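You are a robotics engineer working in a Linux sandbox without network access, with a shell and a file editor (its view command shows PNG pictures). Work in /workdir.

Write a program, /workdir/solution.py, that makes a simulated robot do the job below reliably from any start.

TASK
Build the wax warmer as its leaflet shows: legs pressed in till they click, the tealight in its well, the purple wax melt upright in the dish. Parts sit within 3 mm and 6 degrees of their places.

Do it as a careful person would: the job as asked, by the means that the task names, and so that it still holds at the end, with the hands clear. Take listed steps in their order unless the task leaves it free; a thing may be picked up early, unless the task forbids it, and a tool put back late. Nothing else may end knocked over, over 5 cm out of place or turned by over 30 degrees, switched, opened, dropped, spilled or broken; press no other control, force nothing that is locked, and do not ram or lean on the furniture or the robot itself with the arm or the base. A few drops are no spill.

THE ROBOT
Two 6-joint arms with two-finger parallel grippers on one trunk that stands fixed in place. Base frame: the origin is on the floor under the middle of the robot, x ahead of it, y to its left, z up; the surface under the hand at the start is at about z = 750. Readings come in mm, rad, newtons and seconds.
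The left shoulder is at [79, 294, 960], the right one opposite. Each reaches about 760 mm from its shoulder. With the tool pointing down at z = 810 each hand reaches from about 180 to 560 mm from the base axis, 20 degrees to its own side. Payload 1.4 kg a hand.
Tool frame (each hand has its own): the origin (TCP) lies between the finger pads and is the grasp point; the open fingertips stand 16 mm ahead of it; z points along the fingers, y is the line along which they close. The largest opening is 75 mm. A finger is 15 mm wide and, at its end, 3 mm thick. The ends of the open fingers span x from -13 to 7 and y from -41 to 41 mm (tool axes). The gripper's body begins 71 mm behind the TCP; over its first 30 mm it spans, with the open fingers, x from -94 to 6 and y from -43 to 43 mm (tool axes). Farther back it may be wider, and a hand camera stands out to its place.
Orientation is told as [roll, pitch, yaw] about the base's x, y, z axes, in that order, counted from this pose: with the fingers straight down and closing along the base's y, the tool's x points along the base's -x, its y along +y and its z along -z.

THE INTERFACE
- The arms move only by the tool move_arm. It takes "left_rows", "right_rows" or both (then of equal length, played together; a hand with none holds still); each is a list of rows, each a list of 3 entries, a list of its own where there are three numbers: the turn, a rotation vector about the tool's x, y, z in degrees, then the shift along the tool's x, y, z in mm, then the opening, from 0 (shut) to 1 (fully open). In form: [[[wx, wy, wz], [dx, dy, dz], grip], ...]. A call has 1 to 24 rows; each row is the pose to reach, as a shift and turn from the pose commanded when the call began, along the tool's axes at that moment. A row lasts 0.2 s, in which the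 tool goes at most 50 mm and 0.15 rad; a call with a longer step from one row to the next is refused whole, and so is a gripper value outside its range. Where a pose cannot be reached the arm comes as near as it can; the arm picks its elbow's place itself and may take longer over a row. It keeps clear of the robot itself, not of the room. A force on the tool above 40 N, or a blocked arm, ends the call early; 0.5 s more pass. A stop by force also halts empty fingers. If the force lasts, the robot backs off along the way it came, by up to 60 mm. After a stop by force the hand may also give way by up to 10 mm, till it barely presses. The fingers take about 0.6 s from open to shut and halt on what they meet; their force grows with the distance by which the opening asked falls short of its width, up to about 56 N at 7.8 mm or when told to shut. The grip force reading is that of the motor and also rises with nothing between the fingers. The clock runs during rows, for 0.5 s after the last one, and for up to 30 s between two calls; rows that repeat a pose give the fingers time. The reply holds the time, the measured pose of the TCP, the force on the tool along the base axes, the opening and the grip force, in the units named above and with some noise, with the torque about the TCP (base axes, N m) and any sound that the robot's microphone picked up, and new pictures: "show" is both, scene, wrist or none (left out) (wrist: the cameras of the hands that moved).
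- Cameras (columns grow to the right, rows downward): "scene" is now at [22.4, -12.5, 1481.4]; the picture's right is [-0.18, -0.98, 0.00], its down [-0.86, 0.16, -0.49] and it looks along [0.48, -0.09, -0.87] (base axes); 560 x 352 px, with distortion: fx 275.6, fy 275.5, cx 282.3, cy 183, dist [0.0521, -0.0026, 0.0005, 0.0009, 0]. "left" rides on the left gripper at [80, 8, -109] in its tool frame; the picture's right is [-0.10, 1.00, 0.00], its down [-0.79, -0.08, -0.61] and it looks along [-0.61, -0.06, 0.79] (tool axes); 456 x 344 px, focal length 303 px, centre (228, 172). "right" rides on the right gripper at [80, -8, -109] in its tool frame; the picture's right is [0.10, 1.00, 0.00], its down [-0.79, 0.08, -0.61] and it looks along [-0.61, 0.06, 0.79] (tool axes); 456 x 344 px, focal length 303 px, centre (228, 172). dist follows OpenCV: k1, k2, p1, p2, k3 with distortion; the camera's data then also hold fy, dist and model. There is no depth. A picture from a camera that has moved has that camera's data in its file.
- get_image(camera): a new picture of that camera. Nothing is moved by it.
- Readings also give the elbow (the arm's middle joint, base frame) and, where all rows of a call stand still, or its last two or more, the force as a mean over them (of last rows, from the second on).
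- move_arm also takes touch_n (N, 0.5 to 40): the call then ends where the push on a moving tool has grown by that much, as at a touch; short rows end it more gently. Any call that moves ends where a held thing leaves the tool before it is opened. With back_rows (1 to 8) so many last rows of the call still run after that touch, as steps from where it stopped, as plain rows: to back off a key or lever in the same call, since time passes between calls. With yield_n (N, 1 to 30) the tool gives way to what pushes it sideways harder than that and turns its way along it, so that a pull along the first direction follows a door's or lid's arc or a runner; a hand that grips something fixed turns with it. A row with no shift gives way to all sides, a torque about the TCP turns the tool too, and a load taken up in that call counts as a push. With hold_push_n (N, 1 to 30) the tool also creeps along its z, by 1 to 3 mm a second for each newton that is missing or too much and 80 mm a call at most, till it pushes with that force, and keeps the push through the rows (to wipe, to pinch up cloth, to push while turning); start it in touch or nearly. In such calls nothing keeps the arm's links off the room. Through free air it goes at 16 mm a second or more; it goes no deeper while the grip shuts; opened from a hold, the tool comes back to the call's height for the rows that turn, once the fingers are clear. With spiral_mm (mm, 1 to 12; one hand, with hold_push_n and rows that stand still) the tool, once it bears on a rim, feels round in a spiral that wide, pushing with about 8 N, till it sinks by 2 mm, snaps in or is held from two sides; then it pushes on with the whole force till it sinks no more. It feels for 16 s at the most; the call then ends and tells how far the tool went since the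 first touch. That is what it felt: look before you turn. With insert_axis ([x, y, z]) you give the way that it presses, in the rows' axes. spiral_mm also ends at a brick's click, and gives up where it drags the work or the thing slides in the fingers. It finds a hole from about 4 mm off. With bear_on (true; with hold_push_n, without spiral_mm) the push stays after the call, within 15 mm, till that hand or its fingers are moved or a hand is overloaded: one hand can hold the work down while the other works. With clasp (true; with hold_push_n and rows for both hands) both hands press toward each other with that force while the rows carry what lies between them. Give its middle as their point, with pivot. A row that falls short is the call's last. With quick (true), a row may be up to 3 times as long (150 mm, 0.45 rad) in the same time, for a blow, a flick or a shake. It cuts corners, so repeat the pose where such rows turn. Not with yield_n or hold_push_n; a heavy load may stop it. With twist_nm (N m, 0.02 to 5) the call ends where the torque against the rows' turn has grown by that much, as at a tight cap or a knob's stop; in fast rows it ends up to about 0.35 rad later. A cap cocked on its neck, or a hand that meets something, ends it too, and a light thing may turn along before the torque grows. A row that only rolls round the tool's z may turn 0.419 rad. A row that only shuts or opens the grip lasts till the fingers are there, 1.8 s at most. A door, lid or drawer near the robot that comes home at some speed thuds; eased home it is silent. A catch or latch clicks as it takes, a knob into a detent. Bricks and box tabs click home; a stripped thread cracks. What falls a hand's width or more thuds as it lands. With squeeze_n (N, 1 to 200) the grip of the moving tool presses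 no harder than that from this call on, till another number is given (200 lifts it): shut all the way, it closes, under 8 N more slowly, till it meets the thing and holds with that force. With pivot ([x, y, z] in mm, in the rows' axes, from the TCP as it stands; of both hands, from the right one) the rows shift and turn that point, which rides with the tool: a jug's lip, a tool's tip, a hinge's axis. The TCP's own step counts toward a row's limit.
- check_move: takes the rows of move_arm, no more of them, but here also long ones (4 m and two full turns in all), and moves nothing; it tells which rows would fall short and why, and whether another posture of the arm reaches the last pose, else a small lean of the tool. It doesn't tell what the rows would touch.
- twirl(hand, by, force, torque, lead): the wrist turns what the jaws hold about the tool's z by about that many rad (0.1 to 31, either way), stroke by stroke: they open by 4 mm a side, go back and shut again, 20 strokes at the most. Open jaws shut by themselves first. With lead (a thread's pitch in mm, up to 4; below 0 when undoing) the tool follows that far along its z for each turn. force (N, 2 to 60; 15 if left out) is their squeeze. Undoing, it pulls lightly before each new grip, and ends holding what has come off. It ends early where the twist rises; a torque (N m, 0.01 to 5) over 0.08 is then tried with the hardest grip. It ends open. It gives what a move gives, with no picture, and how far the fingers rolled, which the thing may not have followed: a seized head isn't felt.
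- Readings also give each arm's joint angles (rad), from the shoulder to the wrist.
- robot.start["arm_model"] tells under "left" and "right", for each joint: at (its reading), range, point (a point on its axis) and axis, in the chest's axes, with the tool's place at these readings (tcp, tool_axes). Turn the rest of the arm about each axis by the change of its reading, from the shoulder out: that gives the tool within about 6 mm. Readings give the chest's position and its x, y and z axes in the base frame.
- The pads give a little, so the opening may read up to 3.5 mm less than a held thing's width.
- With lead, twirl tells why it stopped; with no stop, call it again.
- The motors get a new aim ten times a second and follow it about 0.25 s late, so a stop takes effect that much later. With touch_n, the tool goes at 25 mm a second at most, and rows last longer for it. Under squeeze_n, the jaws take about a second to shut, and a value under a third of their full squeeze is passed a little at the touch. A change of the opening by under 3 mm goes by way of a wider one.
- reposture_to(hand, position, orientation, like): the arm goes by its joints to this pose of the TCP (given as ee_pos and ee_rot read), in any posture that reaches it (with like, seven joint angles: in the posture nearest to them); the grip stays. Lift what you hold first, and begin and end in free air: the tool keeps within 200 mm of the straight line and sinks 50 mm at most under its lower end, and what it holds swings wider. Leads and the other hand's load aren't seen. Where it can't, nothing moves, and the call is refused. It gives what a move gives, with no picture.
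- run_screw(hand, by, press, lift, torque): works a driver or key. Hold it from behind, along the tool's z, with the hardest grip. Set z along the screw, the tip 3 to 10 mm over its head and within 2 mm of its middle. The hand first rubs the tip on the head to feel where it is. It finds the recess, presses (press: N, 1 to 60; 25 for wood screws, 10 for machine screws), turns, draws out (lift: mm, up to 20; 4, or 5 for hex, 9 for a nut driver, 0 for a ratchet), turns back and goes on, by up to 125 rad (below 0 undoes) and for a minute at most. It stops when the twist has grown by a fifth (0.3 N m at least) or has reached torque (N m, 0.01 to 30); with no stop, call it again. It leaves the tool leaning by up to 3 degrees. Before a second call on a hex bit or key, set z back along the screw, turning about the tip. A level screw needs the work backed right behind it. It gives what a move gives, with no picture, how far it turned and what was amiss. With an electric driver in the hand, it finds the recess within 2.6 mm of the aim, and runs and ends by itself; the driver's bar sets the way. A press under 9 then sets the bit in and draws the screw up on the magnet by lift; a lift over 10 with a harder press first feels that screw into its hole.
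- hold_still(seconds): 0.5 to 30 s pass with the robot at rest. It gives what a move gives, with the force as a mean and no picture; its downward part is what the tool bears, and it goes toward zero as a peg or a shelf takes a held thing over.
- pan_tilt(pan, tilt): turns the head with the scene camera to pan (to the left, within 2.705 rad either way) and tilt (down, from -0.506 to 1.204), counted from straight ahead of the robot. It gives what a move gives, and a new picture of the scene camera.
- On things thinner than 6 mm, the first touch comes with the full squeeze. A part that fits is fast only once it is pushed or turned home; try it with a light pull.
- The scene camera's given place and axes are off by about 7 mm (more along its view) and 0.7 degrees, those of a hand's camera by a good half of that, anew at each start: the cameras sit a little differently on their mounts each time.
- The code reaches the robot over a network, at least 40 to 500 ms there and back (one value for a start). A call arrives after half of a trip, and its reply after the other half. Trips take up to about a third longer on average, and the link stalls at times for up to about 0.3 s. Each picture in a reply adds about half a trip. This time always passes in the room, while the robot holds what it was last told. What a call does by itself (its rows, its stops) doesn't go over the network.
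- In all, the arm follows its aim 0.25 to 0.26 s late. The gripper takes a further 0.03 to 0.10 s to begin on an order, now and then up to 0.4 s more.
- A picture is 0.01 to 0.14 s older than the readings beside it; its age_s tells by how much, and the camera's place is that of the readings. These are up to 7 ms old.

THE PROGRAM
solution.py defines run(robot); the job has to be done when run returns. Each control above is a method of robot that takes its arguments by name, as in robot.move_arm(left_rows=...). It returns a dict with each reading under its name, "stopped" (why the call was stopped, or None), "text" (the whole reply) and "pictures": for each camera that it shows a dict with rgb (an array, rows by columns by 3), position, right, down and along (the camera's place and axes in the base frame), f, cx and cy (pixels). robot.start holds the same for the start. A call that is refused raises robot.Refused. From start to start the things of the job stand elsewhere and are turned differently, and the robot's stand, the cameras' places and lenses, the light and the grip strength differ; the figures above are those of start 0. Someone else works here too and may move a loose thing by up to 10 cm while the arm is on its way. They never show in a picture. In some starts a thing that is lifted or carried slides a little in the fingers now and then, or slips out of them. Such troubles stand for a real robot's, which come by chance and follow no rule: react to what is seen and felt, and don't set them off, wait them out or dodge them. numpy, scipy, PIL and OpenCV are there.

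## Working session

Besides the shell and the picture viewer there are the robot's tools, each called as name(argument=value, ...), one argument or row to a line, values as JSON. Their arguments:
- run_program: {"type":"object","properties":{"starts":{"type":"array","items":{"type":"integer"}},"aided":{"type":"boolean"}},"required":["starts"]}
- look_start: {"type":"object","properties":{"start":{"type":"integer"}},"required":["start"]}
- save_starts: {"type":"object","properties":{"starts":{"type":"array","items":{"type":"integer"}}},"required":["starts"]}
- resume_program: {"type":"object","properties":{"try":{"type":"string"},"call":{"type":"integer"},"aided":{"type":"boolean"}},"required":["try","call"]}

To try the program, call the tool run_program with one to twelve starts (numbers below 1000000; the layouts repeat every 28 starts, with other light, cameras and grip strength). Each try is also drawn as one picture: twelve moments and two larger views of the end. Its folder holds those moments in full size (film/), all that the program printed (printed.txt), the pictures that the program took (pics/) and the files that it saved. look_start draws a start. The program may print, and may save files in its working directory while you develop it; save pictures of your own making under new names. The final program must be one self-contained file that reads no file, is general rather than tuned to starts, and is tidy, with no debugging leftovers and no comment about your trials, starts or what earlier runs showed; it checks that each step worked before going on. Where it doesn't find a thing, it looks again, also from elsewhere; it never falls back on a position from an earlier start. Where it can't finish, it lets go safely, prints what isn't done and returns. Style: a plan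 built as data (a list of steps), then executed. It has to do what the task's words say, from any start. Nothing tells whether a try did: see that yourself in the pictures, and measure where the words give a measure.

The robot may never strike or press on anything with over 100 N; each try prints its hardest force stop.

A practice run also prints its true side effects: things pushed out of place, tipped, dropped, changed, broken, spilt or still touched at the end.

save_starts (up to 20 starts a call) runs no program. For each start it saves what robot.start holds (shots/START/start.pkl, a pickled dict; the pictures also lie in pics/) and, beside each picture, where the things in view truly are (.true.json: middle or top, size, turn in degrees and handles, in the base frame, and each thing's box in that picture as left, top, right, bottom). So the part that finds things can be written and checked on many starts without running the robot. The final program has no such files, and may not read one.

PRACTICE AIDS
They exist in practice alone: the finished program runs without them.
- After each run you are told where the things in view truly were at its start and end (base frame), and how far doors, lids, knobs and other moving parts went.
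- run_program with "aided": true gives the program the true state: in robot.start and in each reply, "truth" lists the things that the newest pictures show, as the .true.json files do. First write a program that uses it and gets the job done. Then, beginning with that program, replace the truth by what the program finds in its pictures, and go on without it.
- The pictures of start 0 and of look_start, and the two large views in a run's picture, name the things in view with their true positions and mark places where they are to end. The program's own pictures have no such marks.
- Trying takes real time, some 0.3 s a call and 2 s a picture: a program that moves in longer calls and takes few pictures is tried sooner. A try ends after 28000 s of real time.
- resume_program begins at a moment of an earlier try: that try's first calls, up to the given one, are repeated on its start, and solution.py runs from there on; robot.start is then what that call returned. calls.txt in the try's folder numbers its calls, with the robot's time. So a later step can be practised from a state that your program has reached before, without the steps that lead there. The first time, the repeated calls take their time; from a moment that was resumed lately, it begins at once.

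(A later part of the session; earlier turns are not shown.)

```bash
cd /workdir && cat src/d_arm.py src/f_plan.py
```

```text
# ---------------------------------------------------------------- the arms

TOOL_DOWN = np.diag([-1.0, 1.0, -1.0])
WRIST_TO_TCP = np.array([44, 0, 166.3])
LOWEST = np.array([-2.58, -0.45, 0.24, -1.535, 0.035, -2.059])
HIGHEST = np.array([2.58, 2.059, 3.054, 1.535, 3.106, 2.059])
STIFFNESS = np.array([80, 80, 80, 10, 10, 10.0])                   # N m per rad
FRICTION = np.array([3.5, 7, 6, 5, 4, 4]) / 1000                   # lag behind the command
OFFSETS = np.array([25, 22, 22, 55, 35, 45]) / 1000                # error of the readings
DRIFT = np.array([2.5, 2.5, 2.5, 3.5, 3.5, 3.5]) / 1000            # error that changes with the posture
FULL_OPENING = 75.0
ANCHOR = np.array([0, 0, 10.0])                                    # the point of the tool that goes on a part's axis


class Arm:
    """Kinematics, errors and motion of one arm. As a frame it is the tool."""
    known = True

    def __init__(self, link, side, belief):
        self.link, self.side, self.belief = link, side, belief
        self.sign = 1 if side == 'left' else -1
        self.shoulder = np.array([60, 300 * self.sign, 960.0])
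        self.park = np.array([-1.05, -0.1, 1.6, 1.35, np.pi / 2, 0])
        self.offset = belief.add(OFFSETS)
        self.sag = belief.add(np.array([0, 0.7, 0.7, 4, 5, 0]) / 1000, np.array([0, 1, 0.5, 7, 10, 0]) / 1000)
        self.slack = belief.add(np.full(6, 0.001), np.array([-0.002, 0, 0, 0, 0, 0]))
        self.drift = belief.add(DRIFT)
        self.reading = self.command = self.read()
        self.way, self.push, self.load = np.zeros((3, 6))
        self.grip, self.held = 1.0, None
        self.unseen = 0                           # looks in a row that have missed what it holds
        self.bumps = self.snags = 0               # how often it has met the room, and the other arm
        self.berth = 30.0                         # room to spare until its errors are known
        self.take_reading()
        self.camera = Body(belief, None, self, invert(self.forward(self.reading)) @ camera_pose(
            link.robot.start['pictures'][side]), [0.006, 0.006, 0.006, 3, 3.5, 5])

    # kinematics

    def chain(self, q):
        """A point on each joint's axis, the axes, and the pose of the tool."""
        s = self.sign
        swing = rz(-s * q[0])
        upper = swing @ ry(q[1])
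        fore = upper @ ry(q[2] - np.pi / 2)
        wrist = fore @ ry(q[3] - np.pi / 2)
        palm = wrist @ rx(s * (q[4] - np.pi / 2))
        R = palm @ rz(s * q[5]) @ TOOL_DOWN
        points = np.cumsum([self.shoulder, swing @ [20, 0, 0], upper @ [0, 0, 264], fore @ [245, 0, 60],
                            wrist @ [0, 0, -74], np.zeros(3)], 0)
        axes = np.array([-s * UP, swing[:, 1], swing[:, 1], swing[:, 1], s * wrist[:, 0], s * palm[:, 2]])
        return points, axes, frame(R, points[-1] + R @ WRIST_TO_TCP)

    def forward(self, q):
        return self.chain(q)[2]

    def inverse(self, T, margin=0.0):
        """Joint angles for a pose of the tool, or None where it is out of reach."""
        w = apply(T, -WRIST_TO_TCP) - self.shoulder
        swing = np.arctan2(w[1], w[0])
        M = rz(-swing) @ T[:3, :3] @ TOOL_DOWN
        pitch = np.arctan2(M[0, 2], M[2, 2])
        out, up = np.hypot(w[0], w[1]) - 20 + 74 * np.sin(pitch), w[2] + 74 * np.cos(pitch)
        upper, fore = 264, np.hypot(245, 60)
        cosine = (out ** 2 + up ** 2 - upper ** 2 - fore ** 2) / (2 * upper * fore)
        if abs(cosine) > 1:
            return None
        bend = np.arccos(cosine)
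        lift = np.arctan2(out, up) - np.arctan2(fore * np.sin(bend), upper + fore * cosine)
        elbow = bend + np.arctan2(60, 245)
        q = np.array([-self.sign * swing, lift, elbow, pitch - lift - elbow + np.pi,
                      np.pi / 2 - self.sign * np.arcsin(np.clip(M[1, 2], -1, 1)),
                      self.sign * np.arctan2(M[1, 0], M[1, 1])])
        return q if (q > LOWEST + margin).all() and (q < HIGHEST - margin).all() else None

    def reach(self, T):
        q = self.inverse(T)
        if q is None:
            raise Mishap(f'the {self.side} hand cannot reach that far')
        return q

    def heading_to(self, point):
        return np.arctan2(*(point - self.shoulder)[1::-1])

    def weight_torque(self, q):
        points, axes, T = self.chain(q)
        centres = np.array([*(points[1:4] + points[2:5]) / 2, points[4], points[4] + T[:3, :3] @ [5, 0, 70]])
        weights = np.outer([1.47, 0.98, 0.47, 0.4, 0.75], -9.81 * UP)
        return np.array([axes[j] @ np.cross(centres - points[j], weights)[max(j - 1, 0):].sum(0) / 1000
                         for j in range(6)])

    # where the hand truly is

    def read(self):
        """The joint angles as read, refined by the finer reading of the tool's place."""
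        q = np.delete(np.array(self.link.reply[f'{self.side}_joint angles'], float), 2)
        points, axes, T = self.chain(q)
        J = np.cross(axes, T[:3, 3] - points).T
        miss = self.link.reply[f'{self.side}_ee_pos'] - T[:3, 3]
        return q + J.T @ np.linalg.solve(J @ J.T + 200 ** 2 * np.eye(3), miss)

    def take_reading(self):
        before, self.reading = self.reading, self.read()
        self.width = self.link.reply[f'{self.side}_gripper_width']
        self.torque = self.weight_torque(self.reading) + self.load
        self.belief.fade(self.drift, np.exp(-np.linalg.norm(self.reading - before) / 0.8 - 0.005), DRIFT)

    def error(self, torque, way):
        mean = self.belief.mean
        return mean[self.offset] + mean[self.sag] * torque + mean[self.slack] * way + mean[self.drift]

    def joints(self):
        return self.reading + self.error(self.torque, self.way)

    def pose(self):
        return self.forward(self.joints())

    def jacobian(self):
        points, axes, _ = self.chain(self.joints())
        twists, J = np.vstack([axes.T, np.cross(points, axes).T]), np.zeros((6, Belief.SIZE))
        for at, factor in ((self.offset, 1), (self.sag, self.torque), (self.slack, self.way), (self.drift, 1)):
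            J[:, at] = twists * factor
        return J

    def grip_axes(self):
        """A frame between the fingertips: y along the line of closing, z as nearly upward as that allows."""
        T = self.pose()
        x = unit(np.cross(T[:3, 1], UP))
        return frame(np.column_stack([x, T[:3, 1], np.cross(x, T[:3, 1])]), apply(T, ANCHOR))

    def holds(self):
        return self.width > self.held.shape.grip.width - 7 and not self.held.lost

    def edges(self, eye):
        return finger_edges(self.width)

    def distance(self, points):
        return gripper_distance(apply(invert(self.pose()), points), self.width)

    def spheres(self, q, width):
        """Centres and radii of spheres that fill the arm, and which are fingertips."""
        (_, shoulder, elbow, bend, wrist, _), axes, T = self.chain(q)
        centres, radii, tips = gripper_spheres(width)
        crook = elbow + 0.24 * np.cross(bend - elbow, axes[2])
        motor = wrist + 56 * self.sign * axes[4] + 0.15 * (bend - wrist)
        links = np.vstack([np.linspace(shoulder, elbow, 4), np.linspace(crook, bend, 7),
                           (bend + wrist) / 2, wrist, motor])
        return (np.vstack([apply(T, centres), links]), np.r_[radii, np.full(len(links) - 1, 38), 44],
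                np.r_[tips, np.zeros(len(links), bool)])

    def trunk_gap(self, q, width):
        """The gap between the gripper and the robot's deck, shoulder and neck, going by the readings."""
        centres, radii, _ = gripper_spheres(width)
        centres = apply(self.forward(q - self.error(self.torque, self.way)), centres)
        x, y, _ = centres.T
        posts = np.minimum(np.hypot(x - 60, abs(y) - 300) - 70, np.hypot(x, y) - 50)
        return (np.minimum(deck(centres), posts) - np.where(radii < 30, np.minimum(radii, 14), radii + 9)).min()

    # motion

    def play(self, commands, **options):
        """Play joint commands as the rows of one call. Returns why it was cut short, if it was."""
        steps = [invert(self.forward(self.command)) @ self.forward(q) for q in commands]
        rows = [[(rotation_vector(T[:3, :3]) / DEG).tolist(), T[:3, 3].tolist(), self.grip] for T in steps]
        reply = self.link.call('move_arm', **{f'{self.side}_rows': rows}, **options)
        self.command = commands[-1]
        stop = reply['stopped'] or ('out of reach' if 'out of reach' in reply['text'] else None)
        self.snags += 'meet the other arm' in reply['text']
        if stop:
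            self.command, self.load = self.reading + self.push, np.zeros(6)
            self.take_reading()
        return stop

    def send(self, commands, leeway=0.0, **options):
        """Play joint commands. The arm may stall within `leeway` of their end; it goes back from what it touches."""
        trail = [self.command]
        for first in range(0, len(commands), 24):
            trail += commands[first:first + 24]
            stop = self.play(trail[first + 1:], **options)
            if re.search(f'the {self.side} [a-z ]+ leant on', self.link.reply['text']):
                self.bumps += 1
                reached = abs(np.array(trail) - self.reading).max(1).argmin()
                self.play(self.paced(trail[reached::-1][:12], 25.0)[:24])
                raise Mishap(f'the {self.side} arm touched something')
            if stop:
                if 'blocked' not in stop or self.shortfall(commands[-1]) > leeway:
                    raise Mishap(f'the {self.side} arm was {stop}')
                return

    def paced(self, commands, step, ease=True):
        """Rows through joint commands, none of them longer than `step`."""
        corners = np.array([self.command, *commands])
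        fine = np.vstack([np.linspace(a, b, 8, endpoint=False) for a, b in zip(corners, corners[1:])] + [corners[-1]])
        poses = [self.forward(q) for q in fine]
        moves = [invert(a) @ b for a, b in zip(poses, poses[1:])]
        length = np.cumsum([0] + [max(np.linalg.norm(T[:3, 3]), 330 * np.linalg.norm(rotation_vector(T[:3, :3])), 1e-6)
                                  for T in moves])
        share = np.linspace(0, 1, int(length[-1] / step * (1.35 if ease else 1)) + 2)[1:]
        if ease:
            share = share - 0.35 * np.sin(2 * np.pi * share) / (2 * np.pi)
        return list(np.array([np.interp(share * length[-1], length, joint) for joint in fine.T]).T)

    def follow(self, path, step, leeway=0.0):
        """Move through true joint angles, making up for friction and for the errors of the readings."""
        commands, way, before = [], self.way, self.joints()
        for q in path:
            way = np.where(abs(q - before) > 0.004, np.sign(q - before), way)
            push = self.push + FRICTION * (way - self.way)
            commands.append(np.clip(q - self.error(self.weight_torque(q), way) + push, LOWEST, HIGHEST))
            before = q
        rows = self.paced(commands, step)
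        self.way, self.push = way, push
        self.send(rows, leeway)

    def shortfall(self, command):
        return np.linalg.norm((self.forward(self.reading + self.push) - self.forward(command))[:3, 3])

    def fly(self, path, step=38.0):
        """Move through free air, where any shortfall is the arm's own."""
        self.follow(path, step, 35.0)
        lag = np.clip(self.command - self.reading, -0.012, 0.012)
        self.push = (lag + FRICTION * self.way) / 2
        if self.shortfall(self.command) > 7:
            self.command = self.reading + self.push

    def feel(self, path, step):
        """Move close to things, which the hand is not to meet."""
        self.follow(path, step)
        if self.shortfall(self.command) > 14:
            raise Mishap(f'the {self.side} hand met something')
        self.push = np.clip(self.command - self.reading, -0.03, 0.03)

    def line(self, T):
        """Joint angles along the straight line from here to a pose of the tool."""
        start = self.pose()
        turn, shift = rotation_vector(start[:3, :3].T @ T[:3, :3]), T[:3, 3] - start[:3, 3]
        shares = np.linspace(0, 1, int(np.linalg.norm(shift) / 20) + 2)[1:]
        return [self.reach(frame(start[:3, :3] @ rotation(turn * s), start[:3, 3] + shift * s)) for s in shares]

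    def settle(self, T, point=np.zeros(3), within=0.6):
        """Come down onto a pose, again if need be: the joints stop alike only after like strokes."""
        q = self.reach(T)
        back = self.reach(raised(T, 7)) - q
        back = np.where(abs(back) > 0.008, back, 0.008 * np.where(abs(back) > 0.001, np.sign(back), 1))
        for _ in range(4):
            self.feel([q + back, q], 10.0)
            miss = apply(self.pose(), point) - apply(T, point)
            if np.linalg.norm(miss * [1, 1, 0.4]) < within:
                return

    def press(self, T, point, force):
        """Hold the tool at T and push a point of it straight down, by setting each joint off as its spring needs."""
        q = self.reach(T)
        points, axes, _ = self.chain(q)
        self.load = (axes * np.cross(apply(T, point) - points, force * UP)).sum(1) / 1000
        command = q - self.error(self.weight_torque(q) + self.load, self.way) + self.push - self.load / STIFFNESS
        rows = self.paced([np.clip(command, LOWEST, HIGHEST)], 45.0 if force > 12 else 12.0, ease=False)
        self.send(rows, np.inf)

    def set_opening(self, width, **options):
        self.grip = min(width / FULL_OPENING, 1.0)
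        self.send([self.command] * 2, **options)


class Link:
    """The robot, with the arms kept up to date on every reply."""

    def __init__(self, robot, belief):
        self.robot, self.reply, self.clicked = robot, robot.start, False
        self.arms = [Arm(self, side, belief) for side in ('left', 'right')]

    def call(self, control, **arguments):
        try:
            reply = getattr(self.robot, control)(**arguments)
        except self.robot.Refused as refusal:
            raise Mishap(f'{control} was refused: {refusal}') from refusal
        self.clicked |= any(sound in reply.get('heard', '') for sound in ('snap', 'click'))
        if 'left_joint angles' in reply:
            self.reply = reply
            for arm in self.arms:
                arm.take_reading()
                if arm.held and f'({arm.side} hand): the held thing left' in reply['text']:
                    arm.held.lost = True
        return reply


# ---------------------------------------------------------------- choosing poses and ways

TIP_CORNERS = np.array([[6.3, 0, 16], [-8.3, 0, 16]])
STRETCHED = 0.95                                     # below this the elbow follows small moves poorly
SPINS = np.array([frame(rz(spin * DEG)) for spin in range(0, 360, 10)])


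def heading_of(T):
    return np.arctan2(-T[0, 1], T[1, 1])


def hold_poses(grip):
    """Poses of the tool in the axes of a part that it grips, by kind and by spin; and the pitch of each kind."""
    poses, pitches = [], []
    for pitch, tips, side in product(np.arange(-175, 181, 5), grip.tips, (1, -1) if grip.offset else (1,)):
        R = ry(pitch * DEG) @ TOOL_DOWN
        height = tips - ((TIP_CORNERS - ANCHOR) @ R[2]).min() if abs(pitch) <= 65 else grip.waist
        poses.append(frame(R, [0, side * grip.offset, height] - R @ ANCHOR))
        pitches.append(pitch)
    return SPINS @ np.array(poses)[:, None], np.array(pitches)


def opening_for(shape, T):
    """How far to open the fingers for a part at T: less between the walls of the dish, or for one on its side."""
    if shape is MELT and T[2, 3] > TABLE + 60:
        return shape.grip.width + 6
    return shape.grip.opening if tilt_of(T) < 0.8 else min(shape.grip.width + 16, FULL_OPENING)


def above(arm, T, height):
    """Joint angles with the tool that much higher, leaning forward where it must."""
    heading = arm.heading_to(T[:3, 3])
    for lean in np.arange(0, 50, 4) * DEG:
        R = rz(heading) @ ry(-lean) @ rz(-heading) @ T[:3, :3]
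        q = arm.inverse(frame(R, T[:3, 3] + height * UP), 0.05)
        if q is not None and q[2] > STRETCHED - 0.2:
            return q
    return None


def tucked(arm, q):
    return np.r_[q[0], arm.park[1:]]


def bends(start, goal):
    """Postures for a detour, where the shoulder's swing lags behind the other joints or runs ahead of them."""
    shares = [np.r_[swing, [rest] * 5] for swing, rest in ((0, 1), (1, 0), (1.25, 0.25), (1.5, 0.5))]
    return [q for q in start + (goal - start) * shares if abs(q[0]) < 1.25]


def strain(q):
    """How awkward a posture is."""
    margin = min((q - LOWEST).min(), (HIGHEST - q).min())
    return 12 * abs(q[4] - np.pi / 2) + 5 * abs(q[5]) + 150 * max(0.2 - margin, 0) + 400 * max(STRETCHED - q[2], 0)


class Room:
    """What one arm has to keep clear of, as believed now."""

    def __init__(self, arm, other, things, corner):
        self.arm, self.other, self.corner = arm, other.spheres(other.joints(), other.width)[:2], corner
        self.things = [(thing, invert(thing.pose())) for thing in things if thing is not arm.held]
        self.load = apply(arm.held.relative(), arm.held.shape.hull) if arm.held else np.zeros((0, 3))
        self.apart = 38 + min(15 * (arm.snags + other.snags), 30)

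    def gaps(self, centres, radii, but=None):
        """For each sphere, its gap to the nearest thing other than `but`."""
        p = centres - self.corner
        table, wall = p[:, 2], -p[:, 0]
        next_table = np.minimum(np.maximum(720 - p[:, 1], p[:, 2] - 130), easel(p - [-200, 985, 0]))
        other = (np.linalg.norm(centres[:, None] - self.other[0], axis=2) - self.other[1]).min(1) - self.apart
        things = [thing.shape.distance(apply(T, centres)) for thing, T in self.things if thing is not but]
        return np.min([table, wall, next_table, other, *things], 0) - radii - self.arm.berth

    def clearance(self, q, width):
        """The least gap of the arm and its load to anything."""
        centres, radii, _ = self.arm.spheres(q, width)
        load = apply(self.arm.forward(q), self.load)
        gap = self.gaps(np.vstack([centres, load]), np.r_[radii, np.zeros(len(load))]).min()
        return min(gap, self.arm.trunk_gap(q, width) + 10)

    def grip_gaps(self, q, width, part):
        """The least gaps of the arm and of its fingertips to anything but the part that they are at."""
        centres, radii, tips = self.arm.spheres(q, width)
        gaps = self.gaps(centres, radii, part)
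        return min(gaps[~tips].min(), self.arm.trunk_gap(q, width)), gaps[tips].min()

    def route(self, goal):
        """The shortest of some ways to a posture that keeps clear of everything, or None. A load is kept low."""
        arm, start, width = self.arm, self.arm.joints(), max(self.arm.width, 10)
        ends = [(arm.forward(q)[:3, 3], self.clearance(q, width)) for q in (start, goal)]
        margin, checked = 20 if arm.held else 30, {}

        def exits(q):
            lifts = [lift for lift in (above(arm, arm.forward(q), h) for h in (50, 110, 170)) if lift is not None]
            tuck = tucked(arm, q)
            return [[q], *([q, lift] for lift in lifts), [q, tuck], *([q, lift, tuck] for lift in lifts[1:2])]

        def spare(a, b):
            key = a.tobytes() + b.tobytes()
            if key not in checked:
                checked[key] = min(self.clearance(q, width) - min(margin, *(
                    gap - 3 + margin * np.linalg.norm(arm.forward(q)[:3, 3] - end) / 120 for end, gap in ends))
                    for q in np.linspace(a, b, int(abs(b - a).max() / 0.05) + 2))
            return checked[key]

        def length(route):
            height = max(arm.forward(q)[2, 3] for q in route) if arm.held else 0
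            return np.linalg.norm(np.diff(route, axis=0) * [2, 2, 2, 1, 1, 0.5], axis=1).sum() + 0.015 * height

        routes, best = [], (-np.inf, None)
        for out, back in product(exits(start), exits(goal)):
            detours = [[q] for q in bends(out[-1], back[-1]) if arm.held]
            routes += [out + detour + back[::-1] for detour in [[], *detours]]
        for route in sorted(routes, key=length):
            least = min(spare(a, b) for a, b in zip(route, route[1:]))
            if least > best[0]:
                best = (least, route)
            if least >= 0:
                break
        return best[1][1:] if best[0] > -15 else None

    def pose_cost(self, part, hand, width, slack):
        """What speaks against a pose of the hand at a part. The tips may lack `slack` of room."""
        q = self.arm.inverse(hand, 0.07)
        if q is None or q[2] < STRETCHED - 0.3 or self.arm.inverse(raised(hand, 35), 0.04) is None:
            return np.inf
        gap, tip_gap = self.grip_gaps(q, width, part)
        if gap < 6 or tip_gap < -slack:
            return np.inf
        for height in (35, 85):
            lifted = above(self.arm, hand, height)
            gap = -1 if lifted is None else min(gap, *self.grip_gaps(lifted, width, part))
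        return strain(q) + 600 / min(gap, 25) + 4 * max(8 - tip_gap, 0) if gap > 2 else np.inf

    def hold_costs(self, part, hands, width, slack):
        """The same for some poses to hold it in: the fingers point downward and close nearly level."""
        costs = np.full(hands.shape[:-2], np.inf)
        for index in zip(*np.nonzero((hands[..., 2, 2] < -0.41) & (abs(hands[..., 2, 1]) < 0.38))):
            costs[index] = self.pose_cost(part, hands[index], width, slack) + 100 * abs(hands[index][2, 1])
        return costs

    def vantage(self, target, heading, pitch, distance, solids, must_see):
        """The way to a free posture near the wished one from which the hand's camera sees a point, or None."""
        arm, mount = self.arm, self.arm.camera.relative()
        choices = []
        for turn, tilt, further in product(np.arange(-90, 91, 10), (-20, -10, 0, 10, 20), (0, 40, 90, 150)):
            R = rz(heading + turn * DEG) @ ry(pitch + tilt * DEG) @ TOOL_DOWN
            T = frame(R, target - R @ apply(mount, unit(np.array([0, -0.23, 1])) * (distance + further)))
            q = arm.inverse(T, 0.08)
            gap = 0 if q is None else self.clearance(q, FULL_OPENING)
            if gap > 18:
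                cost = 0.5 * abs(turn) + 0.8 * abs(tilt) + 0.25 * further + strain(q) + 1.5 * max(40 - gap, 0)
                if len(must_see):
                    cost += 70 * hidden(apply(T, mount[:3, 3]), np.array(must_see), solids).mean()
                choices.append((cost, q))
        postures = [q for _, q in sorted(choices, key=lambda choice: choice[0])]
        while postures:
            route = self.route(postures[0])
            if route:
                return route
            postures = [q for q in postures if abs(q - postures[0]).max() > 0.45]
        return None
```

```bash
cd /workdir && cat src/g_scene.py
```

```text
# ---------------------------------------------------------------- the things on the table

SLOTS = [frame(position=(0, y, 11)) for y in (-50, 0, 50)]           # of the legs, in their block
FAINT_MATCH, SURE_MATCH = 1.7, 3.5


class Scene:
    """The things on the table, and the ways to find them."""

    def __init__(self, robot):
        self.belief = belief = Belief()
        self.link = Link(robot, belief)
        self.arms = self.link.arms
        self.head = Body(belief, None, None, np.eye(4), [0.01, 0.01, 0.01, 6, 6, 8])
        self.ahead = self.gaze = tuple(robot.start['head pan, tilt'])
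        self.untouched = [Body(belief, shape) for shape in (LEAFLET, BASE, BLOCK, RING, DISH, TEALIGHT, MELT)]
        self.leaflet, self.base, self.block, self.ring, self.dish, self.tealight, self.melt = self.untouched
        self.legs = [Body(belief, LEG, self.block, slot, [0.012, 0.012, 0, 1, 1, 0.4]) for slot in SLOTS]
        self.rest = Body(belief, REST, self.ring, frame(position=(0, 0, -14)))
        self.bodies = self.untouched + self.legs + [self.rest]
        self.wall_gap, self.in_doubt = 97.0, False

    def things(self):
        return [thing for thing in self.bodies if thing.known]

    def other(self, arm):
        return self.arms[1 - self.arms.index(arm)]

    def room(self, arm):
        return Room(arm, self.other(arm), self.things(), self.corner())

    def corner(self):
        """The foot of the wall behind the leaflet; it is taken to be nearer once an arm has touched something."""
        if not self.leaflet.known:
            return np.array([2000, 0, TABLE])
        return self.leaflet.pose()[:3, 3] + [self.wall_gap - min(15 * sum(arm.bumps for arm in self.arms), 30), 0, 0]

    def table(self, beyond=30):
        """The corners of the table inside its wooden border, with a strip beyond the wall for what stands tall."""
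        if not self.leaflet.known:
            return np.array([[0, -1000, 0], [1000, 250, 0]])
        return self.corner() + [[-378, -230, 0], [beyond, 715, 0]]

    def edge_gap(self, points):
        """How far inside the table's edges some points lie, at the least."""
        low, high = self.table(0) + [[-17, -15, 0], [11, 20, 0]]
        return np.minimum(points - low, high - points)[..., :2].min()

    def disturb(self, part):
        """The part is no longer as it was laid out."""
        if part in self.untouched:
            self.untouched.remove(part)
        if self.rest.parent is part:
            self.rest.attach(None)

    # moving about

    def rise(self, arm, height):
        """Take a hand straight up, as far as it goes."""
        lifts = [above(arm, arm.pose(), share * height) for share in (0.25, 0.5, 1)]
        arm.fly([q for q in lifts if q is not None] or [arm.joints()], 15.0)

    def travel(self, arm, goal):
        if goal is None:
            raise Mishap(f'the {arm.side} hand cannot reach that far')
        if abs(goal - arm.joints()).max() > 0.06:
            route = self.room(arm).route(goal)
            if not route:
                raise Mishap(f'the {arm.side} arm has no free way')
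            arm.fly(route, 25.0 if arm.held else 38.0)

    def park(self):
        """Take both arms out of the view; one may have to wait for the other."""
        first, second = sorted(self.arms, key=lambda arm: arm.held is not None)
        for turn, arm in enumerate((first, second, first)):
            try:
                if abs(arm.park - arm.joints()).max() > 0.2:
                    self.travel(arm, tucked(arm, arm.joints()))
                    self.travel(arm, arm.park)
            except Mishap:
                if turn:
                    raise

    def face(self, arm, target, turn=0, pitch=-20, distance=220, must_see=()):
        """Bring a hand's camera to where it sees a point, if it can."""
        solids = [thing for thing in self.things() if not isinstance(thing.parent, Arm)]
        if arm.grip < 1:
            arm.set_opening(FULL_OPENING)
        route = self.room(arm).vantage(target, arm.heading_to(target) + turn, pitch * DEG, distance, solids, must_see)
        if route:
            arm.fly(route)
        return bool(route)

    # looking

    def picture(self, arm=None):
        name = arm.side if arm else 'scene'
        data = self.link.call('get_image', camera=name)['pictures'][name]
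        if not arm:
            self.head.local = camera_pose(data)
        return Picture(data, arm.camera if arm else self.head, self.things() + self.arms)

    def look(self, arms, focus=()):
        """Correct the belief by the hands' pictures. Returns them, and the things in `focus` that were missed."""
        self.link.call('hold_still', seconds=0.5)
        pictures = [self.picture(arm) for arm in arms]
        missed = [thing for thing in focus if weigh(pictures, thing, shifts(thing)) <= 0]
        for picture, thing in product(pictures, self.things()):
            if thing in focus and thing not in missed and not thing.spin_known():
                picture.fit_spin(thing)
            elif thing not in focus and thing not in (self.leaflet, self.rest):
                picture.track(thing)
        return pictures, missed

    def views(self):
        """Pictures of the table: straight ahead first, then from elsewhere."""
        for turn, nod in ((0, 0), (0.35, 0.1), (-0.35, 0.1), (0, -0.15)):
            self.park()
            gaze = (self.ahead[0] + turn, min(self.ahead[1] + nod, 1.2))
            if gaze != self.gaze:
                self.link.call('pan_tilt', pan=gaze[0], tilt=gaze[1])
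                self.head.loosen([0.003, 0.003, 0.003, 1, 1, 1])
                self.gaze = gaze
            yield self.picture()
        for arm, share in product([arm for arm in self.arms[::-1] if not arm.held], (0, 1)):
            self.park()
            if self.leaflet.known:
                self.face(arm, self.corner() + [-230, 250 + arm.sign * (70 + 220 * share), 0], 0, -5, 380)
            else:
                self.travel(arm, np.r_[0.5 * share, arm.park[1:]])
            yield self.picture(arm)

    def survey(self, needed):
        """Find the things that are laid out, or see that they are still where they were."""
        missing, self.in_doubt = self.untouched, False
        for picture in self.views():
            missing = [thing for thing in missing if not self.locate(picture, thing)]
            if not any(thing in missing for thing in needed):
                return
        raise Mishap('cannot find the ' + ', the '.join(t.shape.name for t in needed if t in missing))

    def alike(self, thing):
        """The other known things that could be taken for this one by their colour."""
        warm = (BLOCK, REST, LEG, TEALIGHT)
        return [other for other in self.things() if thing not in (other, other.parent)
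                and (other is self.leaflet or (thing.shape in warm and other.shape in warm))]

    def locate(self, picture, thing):
        """Find a standing thing in a picture of the table; the leaflet comes first."""
        if thing.known and (thing is self.leaflet or picture.fit(thing) > 0):
            return True
        if not (self.leaflet.known or thing is self.leaflet):
            return False
        score, T = picture.search(thing.shape.mark, self.table(), self.alike(thing))[0]
        if score < 0.4:
            return False
        if thing.known:
            if np.linalg.norm((T - thing.pose())[:2, 3]) < 10:
                return True
            if thing.shape.keyed:
                T[:3, :3] = rz(yaw_of(thing.pose()))
            elif (T[:3, 0] @ thing.pose()[:3, 0]) < 0:
                T = T @ frame(rz(np.pi))
        spin = 1.0 if thing.shape.keyed else 0.06 if len(thing.shape.mark.headings) > 1 else 0
        sigma = [0.002, 0.002, spin, 15, 15, 6 if thing is self.ring and thing.known else 0.3]
        before = thing.save()
        thing.put(None, raised(T, 14 * (thing is self.ring)), sigma)
        picture.solids = self.things() + self.arms
        if picture.track(thing, search=picture.camera is not self.head) or score > 0.7:
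            return True
        thing.restore(before)
        picture.solids = self.things() + self.arms
        return False

    def calibrate(self):
        """Learn each arm's errors from views of the base."""
        for arm in self.arms:
            for turn, pitch, distance in ((0, -15, 300), (30, -35, 260), (-30, -20, 240)):
                if self.face(arm, self.base.middle(), turn * DEG, pitch, distance) and self.look([arm], [self.base])[1]:
                    self.belief.reset(arm.offset, 1.6 * OFFSETS)
                    raise Mishap(f'the {arm.side} hand does not see the base')
                arm.berth = 0.0
            self.park()

    def inspect(self, thing):
        """Look at a thing with three holes from close by until it is known how they lie."""
        target = apply(thing.pose(), thing.shape.height * UP)
        arms = sorted(self.arms, key=lambda arm: abs(np.linalg.norm(target - arm.shoulder) - 420))
        for distance, arm in product((220, 190), arms):
            if not thing.spin_known() and not arm.held and self.face(arm, target, 0, -12, distance):
                if self.look([arm], [thing])[1]:
                    raise Mishap(f'the {thing.shape.name} is not where it was')
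                self.park()
        if not thing.spin_known():
            raise Mishap(f'cannot see the holes of the {thing.shape.name}')

    # a part that has gone astray

    def find(self, part, homes):
        """Search for a part where it shows, where it was left and in its homes (support, pose); see how it lies."""
        spots, tried, last = [support.pose() @ seat for support, seat in homes], [], part.middle()
        away = lambda spot: np.linalg.norm(spot[:2, 3] - last[:2])
        if last[2] < TABLE + 35:
            spots.append(frame(rz(bearing_of(part.pose())), last))
        for picture in self.views():
            seen = sorted(self.sightings(picture, part), key=away)
            spots += seen
            best = (FAINT_MATCH, None)
            for spot in [spot for spot in seen[:1] if away(spot) < 120] + sorted(spots, key=away):
                if part.lost and all(np.linalg.norm(spot - old) > 12 for old in tried):
                    tried.append(spot)
                    merit = self.identify(part, spot, homes)
                    part.lost, best = merit <= SURE_MATCH, max(best, (merit, spot), key=lambda match: match[0])
            if part.lost and best[1] is not None:
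                part.lost = self.identify(part, best[1], homes) <= FAINT_MATCH
            if not part.lost:
                return self.park()
        raise Mishap(f'cannot find the {part.shape.name}')

    def sightings(self, picture, part):
        """Where the part's colour or something unknown shows, on the table or on what the line of sight meets first."""
        mark, things = part.shape.mark, self.things()
        coloured = picture.search(mark, self.table(120), self.alike(part), alone=False)
        unknown = picture.search(mark._replace(colour=None), self.table(-25), things)
        places = [T for score, T in coloured if score > 0.25] + [T for score, T in unknown if score > 0.3]
        spots = []
        for T in places[:4]:
            point = T[:3, 3] + mark.height * UP
            ray = point + np.arange(160, -1, -2)[:, None] * unit(picture.camera.pose()[:3, 3] - point)
            gaps = np.min([thing.distance(ray) for thing in things if thing.shape is not LEG], 0)
            points = [point] * bool(gaps.min() > 0) + list(ray[gaps < 5][:1])
            spots += [frame(T[:3, :3], point) for point in points if point[0] < self.corner()[0] + 10]
        return spots

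    def identify(self, part, spot, homes):
        """Look at a spot from close by. Returns how much speaks for the part being there."""
        point = spot[:3, 3]
        self.park()
        arms = sorted(self.arms, key=lambda arm: np.linalg.norm(point - arm.shoulder))
        arms = [arm for arm in arms if self.face(arm, point, must_see=[point + 10 * UP])]
        pictures, others = self.look(arms)[0], self.things()
        for picture in pictures:
            picture.solids.append(part)
        before = part.save()
        merit = weigh(pictures, part, self.guesses(part, spot, homes))
        if merit > 0 and np.linalg.norm((part.middle() - point)[:2]) > 10:
            nearer = frame(rz(bearing_of(part.pose())), part.middle())
            part.restore(before)
            merit = weigh(pictures, part, self.guesses(part, nearer, homes))
        middle, found = part.middle(), part.save()
        if any(picture.fit(part, search=False) <= DENIED for picture in pictures):
            merit = min(merit, FAINT_MATCH + 0.3)
        part.restore(found)
        free = min(self.edge_gap(middle), *(thing.distance(middle) for thing in others if thing is not self.rest)) > 1
        return merit * (free and np.linalg.norm((middle - point)[:2]) < 60)

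    def guesses(self, part, spot, homes):
        """The ways in which a part may lie near a spot: at home, flat on the table, or leaning on something."""
        shape, point = part.shape, spot[:3, 3]
        spin = [0, 0, 1.0 * shape.keyed, 0, 0, 0]
        for support, seat in homes:
            if np.linalg.norm((support.pose() @ seat - spot)[:2, 3]) < 70:
                part.put(support, raised(seat, 2), np.add(spin, [0.05, 0.05, 0, 2, 2, 3]), lost=True)
                yield 1.0
        turns = 2 if shape is LEG else 10
        for (rest, height), lean, turn in product(shape.rests, (None, 0, 18, -18), range(turns)):
            tilt = rest + (lean or 0)
            if 0 <= tilt <= 180 and (tilt % 180 or not turn) and (not lean or shape is LEG or rest == 0):
                middle = np.r_[point[:2], TABLE + height] if lean is None else point
                part.put(None, shape.lying(yaw_of(spot) + 2 * np.pi * turn / turns, tilt, middle), spin, lost=True)
                heading = 0.5 * turns ** 0.5 / 7 * bool(tilt % 180)
                sigma = [0.005, 0.005, heading, 9, 9, 0.3] if lean is None else [0.12, 0.12, heading, 9, 9, 9]
                part.loosen(sigma, frame(position=middle))
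                yield 1.0 if lean is None else 0.0
```

```bash
cd /workdir && sed -n 1,270p src/h_job.py
```

```text
# ---------------------------------------------------------------- the job

# The part goes to `seat` in the support's axes (in the room's, with no support), sinking `depth` from where it
# could first touch. It is pushed there with `push` newtons, or with none just set down; one that `clicks` is then
# pressed home.
Step = namedtuple('Step', 'name part support seat depth push clicks', defaults=[False])

PRESSES = (9, 12, 17, 23, 30)
ATTEMPTS = 8
PATIENCE = 2                       # looks that miss a held part before it is put down to be found anew


def seat_at(x, y, z):
    return frame(position=(x, y, z))


def pooled(part, costs):
    """Costs by arm and kind of hold, with the spins that come to the same for the part along an axis of their own."""
    return costs.reshape(*costs.shape[:2], 3 if part.shape.keyed else len(SPINS), -1)


class Job(Scene):
    def __init__(self, robot):
        super().__init__(robot)
        self.mounted, self.tried = [], []

    def plan(self):
        return [Step('tealight in its well', self.tealight, self.base, seat_at(0, 0, 17), 5, 3),
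                Step('first leg pressed in', None, self.base, None, 11, 6, True),
                Step('second leg pressed in', None, self.base, None, 11, 6, True),
                Step('third leg pressed in', None, self.base, None, 11, 6, True),
                Step('ring on the legs', self.ring, self.base, seat_at(0, 0, 97), 12, 2),
                Step('dish in the ring', self.dish, self.ring, seat_at(0, 0, -6), 6, 0),
                Step('melt in the dish', self.melt, self.dish, seat_at(0, 0, 5), 21, 0)]

    def complete(self, step):
        """Fill in which leg goes next and into which hole: the nearest leg into the farthest free hole."""
        if step.part is not None:
            return step
        away = lambda T: np.linalg.norm(T[:2, 3])
        leg = min((leg for leg in self.legs if leg not in self.mounted),
                  key=lambda leg: (leg.known and leg.parent is self.block, away(leg.pose())))
        holes = self.vacant(self.base, [seat_at(*hole, 11) for hole in HOLES], leg)
        return step._replace(part=leg, seat=max(holes, key=lambda hole: away(self.base.pose() @ hole)))

    def vacant(self, support, holes, leg):
        taken = [other.relative() for other in self.legs if other is not leg and other.parent is support]
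        return [hole for hole in holes if all(np.linalg.norm((T - hole)[:2, 3]) > 20 for T in taken)]

    def seat_pose(self, step):
        T = step.seat if step.support is None else step.support.pose() @ step.seat
        if step.support in (self.ring, self.dish):
            T[:2, 3] = (T[:2, 3] + self.base.pose()[:2, 3]) / 2
        return T

    def offset(self, step):
        return (step.part.pose() - self.seat_pose(step))[:3, 3]

    def entered(self, step):
        """Whether a leg is far enough in its hole to stick there."""
        offset = self.offset(step)
        return step.clicks and offset[2] < step.depth - 2.5 and np.linalg.norm(offset[:2]) < 3 and self.upright(step)

    def upright(self, step):
        return tilt_of(invert(self.seat_pose(step)) @ step.part.pose()) < 5 * DEG

    def seated(self, step, tolerance):
        place = step.part.pose()[:3, 3]
        off_axis = max(np.linalg.norm((place - thing.pose()[:3, 3])[:2]) for thing in (step.support, self.base))
        return off_axis < tolerance and abs(self.offset(step)[2]) < 2.5 and self.upright(step)

    # choosing a grasp

    def stops(self, part):
        """Lists of places to put a part down and take it anew: its block, else on the table, upright at best.

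        A part that cannot be turned all the way is let go leaning, and tips the rest by itself.
        """
        shape, spots = part.shape, []
        if shape is LEG:
            yield [Step('leg put back', part, self.block, slot, 11, 2) for slot in self.vacant(self.block, SLOTS, part)]
        grid = self.corner() + list(product(range(-330, -130, 20), range(0, 640, 20), [10]))
        free = np.min([thing.distance(grid) for thing in self.things() if thing is not part], 0)
        awkward = 0.1 * np.linalg.norm(grid - part.middle(), axis=1) + 0.15 * abs(grid[:, 0] - 380)
        for i in np.argsort(awkward - np.minimum(free, 110)):
            if free[i] > max(shape.radius, shape.height / 2) + 12 and len(spots) < 4:
                if all(np.linalg.norm(grid[i] - spot) > 110 for spot in spots):
                    spots.append(grid[i])
        for tilt in [rest + lean for rest, _ in shape.rests[:2] for lean in (0, 12, 25)] + [72, 50, 135, 165]:
            on_edge = shape.height / 2 * abs(np.cos(tilt * DEG)) + shape.radius * np.sin(tilt * DEG)
            middle = TABLE + dict(shape.rests).get(tilt, on_edge)
            headings = np.arange(0, 360 if tilt else 1, 30) * DEG
            poses = [shape.lying(heading, tilt, [*spot[:2], middle]) for spot in spots for heading in headings]
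            yield [Step(f'{shape.name} put down', part, None, T, 4, 0) for T in poses]

    def grasp_costs(self, part, T, holds, kinds, width=None):
        """The cost of each hold of some kinds, with each arm, for a part at T."""
        width, slack = width or opening_for(part.shape, T), 0.5 if tilt_of(T) < 0.1 else 5.0
        costs = np.full((2, *holds.shape[:2]), np.inf)
        for side, arm in enumerate(self.arms):
            costs[side, kinds] = self.room(arm).hold_costs(part, T @ holds[kinds], width, slack)
        return pooled(part, costs)

    def carry_costs(self, step, arm):
        """The cost of bringing the held part to a seat, for each spin of it."""
        spins = SPINS[::12] if step.part.shape.keyed and step.support else SPINS
        hands = self.seat_pose(step) @ spins @ invert(step.part.relative())
        return self.room(arm).hold_costs(step.part, hands, arm.width + 8, 3.0), hands

    def next_move(self, step):
        """The arm and hold for the part, and where it goes with them: to its seat, or to a stop on the way.

        The hold is None for a part that is in a hand already, and so is the arm for one that no hand can take.
        """
        part, (holds, pitches) = step.part, hold_poses(step.part.shape.grip)
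        carrier = part.parent if isinstance(part.parent, Arm) else None
        if carrier and self.entered(step):
            return carrier, None, step
        if carrier and carrier.unseen < PATIENCE and self.carry_costs(step, carrier)[0].min() < np.inf:
            return carrier, None, step
        usable = (pitches >= -65) & (pitches <= 10)
        goal = self.grasp_costs(part, self.seat_pose(step), holds, usable, part.shape.grip.width + 8).min(2)
        goal += (0.7 * abs(pitches + 24) + 1.5 * np.maximum(-pitches - 35, 0) + 0.5 * holds[:, 0, 2, 3])[:, None]

        def onward(stop):
            """The cost of the way to a stop, and of going on from there unless the part is left to tip."""
            T, cost = self.seat_pose(stop), 0
            if stop.support or any(abs(tilt * DEG - tilt_of(T)) < 0.01 for tilt, _ in part.shape.rests):
                cost = (self.grasp_costs(part, T, holds, usable).min(2) + goal).min()
            return min(cost, 500) + 0.15 * np.linalg.norm(T[:3, 3] - part.middle())

        if carrier:
            return carrier, None, self.put_down(carrier, onward)
        picks = self.grasp_costs(part, part.pose(), holds, np.ones(len(holds), bool)) + self.repeats(part, holds)
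        possible = np.isfinite(picks).any((0, 2, 3))
        for moves in chain([[step]], self.stops(part)) if possible.any() else ():
            arrivals = [goal if move is step else self.grasp_costs(part, self.seat_pose(move), holds, possible).min(2)
                        + onward(move) for move in moves]
            totals = np.array([picks + arrival[:, :, None] for arrival in arrivals]).reshape(-1, 2, *holds.shape[:2])
            if np.isfinite(totals).any():
                move, side, kind, spin = np.unravel_index(totals.argmin(), totals.shape)
                self.tried.append((part, side, (part.pose() @ holds[kind, spin])[:3, :3]))
                return self.arms[side], holds[kind, spin], moves[move]
        return None, None, step

    def repeats(self, part, holds):
        """An added cost for holds like those that were tried on the part before."""
        costs, turns = np.zeros((2, *holds.shape[:2])), (part.pose() @ holds)[..., :3, :3]
        for old, side, R in self.tried:
            costs[side] += 15 * (old is part) * ((turns * R).sum((-1, -2)) > 2.9)
        return pooled(part, costs)

    def put_down(self, arm, onward=lambda stop: 0):
        """The best stop for the part that an arm holds."""
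        for stops in self.stops(arm.held):
            costs = [self.carry_costs(stop, arm)[0].min() + onward(stop) for stop in stops]
            if np.isfinite(costs).any():
                return stops[np.argmin(costs)]
        raise Mishap(f'cannot put the {arm.held.shape.name} down')

    # taking a part

    def astray(self, part):
        self.disturb(part)
        part.lost = True
        return Mishap(f'the {part.shape.name} is not where it was')

    def pick(self, part, arm, hold):
        grip, planned, middle = part.shape.grip, part.pose(), part.middle()
        opening = opening_for(part.shape, planned)
        tip_gap = self.room(arm).grip_gaps(arm.reach(planned @ hold), opening, part)[1]
        hand = lambda gap: raised(part.pose() @ hold, gap + max(0.7 - tip_gap, 0))

        def check():
            if self.look([arm], [part])[1] or np.linalg.norm(part.middle() - middle) > 15:
                raise self.astray(part)
            if part.pose()[:3, 2] @ planned[:3, 2] < 0:
                raise Mishap(f'the {part.shape.name} lies the other way round')

        arm.set_opening(opening)
        self.travel(arm, above(arm, hand(0), 85))
        in_view = np.interp(np.pi - tilt_of(hand(0)), np.array([25, 35, 55]) * DEG, (85, 62, 45))
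        if in_view < 80:
            arm.feel(arm.line(hand(in_view)), 20.0)
        check()
        arm.feel(arm.line(hand(33)), 20.0)
        check()
        arm.settle(hand(20), ANCHOR, 1.0)
        check()
        for _ in range(3):
            arm.feel(arm.line(hand(0)), 6.0)
            check()
            if np.linalg.norm((arm.pose() - hand(0))[:3, 3]) < 3.5:
                break
        arm.set_opening(0, squeeze_n=grip.squeeze)
        self.disturb(part)
        if not grip.width - 6 < arm.width < grip.width + 3:
            part.lost = True
            raise Mishap(f'the fingers missed the {part.shape.name}')
        self.take_hold(arm, part)

    def take_hold(self, arm, part):
        """The part now rides with the hand, centred and squared by the fingers."""
        T, offset = invert(arm.pose()) @ part.pose(), part.shape.grip.offset
        along = apply(invert(T), ANCHOR)[2] * UP
        R = rotation(np.cross(T[:3, 2], unit(T[:3, 2] * [1, 0, 1]))) @ T[:3, :3]
        point = apply(T, along)
        point[1] = np.sign(point[1]) * offset
        part.put(arm, frame(R, point - R @ along), np.zeros(6))
        askew = 0.03 if offset else 0.008
        part.loosen([askew, 0.025, askew, 1.2, 0.5, 1.2], arm.pose())
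        arm.held, arm.unseen = part, 0
        self.belief.fade(arm.drift, 0.8, DRIFT)

    def check_hold(self, arm, landmarks=(), watched=False, sunk=False):
        """See that the part is still in the fingers, and how, and that one of some landmarks is in its place.

        A part that is sunk in its seat need not show, nor one that is being put down because it did not.
        """
        part, missed = arm.held, []
        if arm.holds():
            part.loosen([0.002, 0.01, 0.003, 0.25, 0.05, 0.6], arm.grip_axes())
            missed = self.look([arm, self.other(arm)][:1 + watched], [*landmarks, part])[1]
        if not arm.holds():
            raise Mishap(f'the {part.shape.name} slipped out of the fingers')
        if landmarks and all(thing in missed for thing in landmarks):
            self.in_doubt = True
            raise Mishap(f'the {landmarks[0].shape.name} is not where it was')
        arm.unseen = arm.unseen + 1 if part in missed and not sunk else 0
        if 0 < arm.unseen <= PATIENCE:
            part.loosen([0.03, 0.2, 0.03, 3, 0.3, 5], arm.grip_axes())
            raise Mishap(f'cannot make out the {part.shape.name} in the fingers')

    # freeing a part that has come to lie too close to something

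    def shove_ways(self, part):
        """Pairs of a way to come at the part and a stroke to push it by, the best first."""
        hull, ways = apply(part.pose(), part.shape.hull), []
        others = [thing for thing in self.things() if thing is not part]

        def room(points):
            front = points[:, 0].min() - self.table()[0, 0] - 40
            return min(front, self.edge_gap(points), *(thing.distance(points).min() for thing in others))

        for turn, veer, length in product(np.arange(0, 360, 15) * DEG, np.array([0, 25, -25]) * DEG, (70, 30)):
            way = rz(bearing_of(part.pose()) + turn)[:, 0]
            stroke = length * rz(veer) @ way
            now, *later = [room(hull + share * stroke) for share in (0, 0.15, 0.35, 0.65, 1)]
            if min(later) > min(now, 10) - 1.5:
                rolling = abs(np.sin(turn)) * np.sin(tilt_of(part.pose()))
                far = min(np.linalg.norm(part.middle() + stroke - arm.shoulder) for arm in self.arms)
                ways.append((5 * abs(veer) + 20 * rolling + 0.3 * max(far, 480) - min(later[-1], 30), way, stroke))
        return [way[1:] for way in sorted(ways, key=lambda way: way[0])]

    def shove_plan(self, part):
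        """The arm that can push the part into the open with shut fingers, and the poses of its hand."""
        middle, steps, rooms = part.middle(), np.arange(70.0), [self.room(arm) for arm in self.arms]
        turns = np.array(list(product((-40, -20, 0, 20, 40), (0, 20, 35, 48, 60), (0, 45, -45, 90, -90)))) * DEG
        for way, stroke in self.shove_ways(part):
            reach = steps[part.distance(middle - steps[:, None] * way) < 2].max(initial=0)
            path, best = (0 * way, 9 * way, 9 * way + stroke / 2, 9 * way + stroke), (np.inf, None)
            for room, (turn, pitch, spin), aside in product(rooms, turns, (0, 4, -4)):
                R = rz(room.arm.heading_to(middle) + turn) @ ry(-pitch) @ rz(spin) @ TOOL_DOWN
                tip = middle - (reach + 14) * way + aside * np.cross(UP, way)
                tip[2] = max(middle[2] - 6, TABLE + 2.5) + abs(R[2, :2]) @ [7.3, 2.5]
                hands = [frame(R, tip + shift - R @ TIP_CORNERS.mean(0)) for shift in path]
                cost = 80 * abs(R[:, 0] @ way) + 4 * abs(aside)
                for hand in hands:
                    if cost < best[0]:
                        cost += room.pose_cost(None if hand is hands[0] else part, raised(hand, 4), 0, -0.5)
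```

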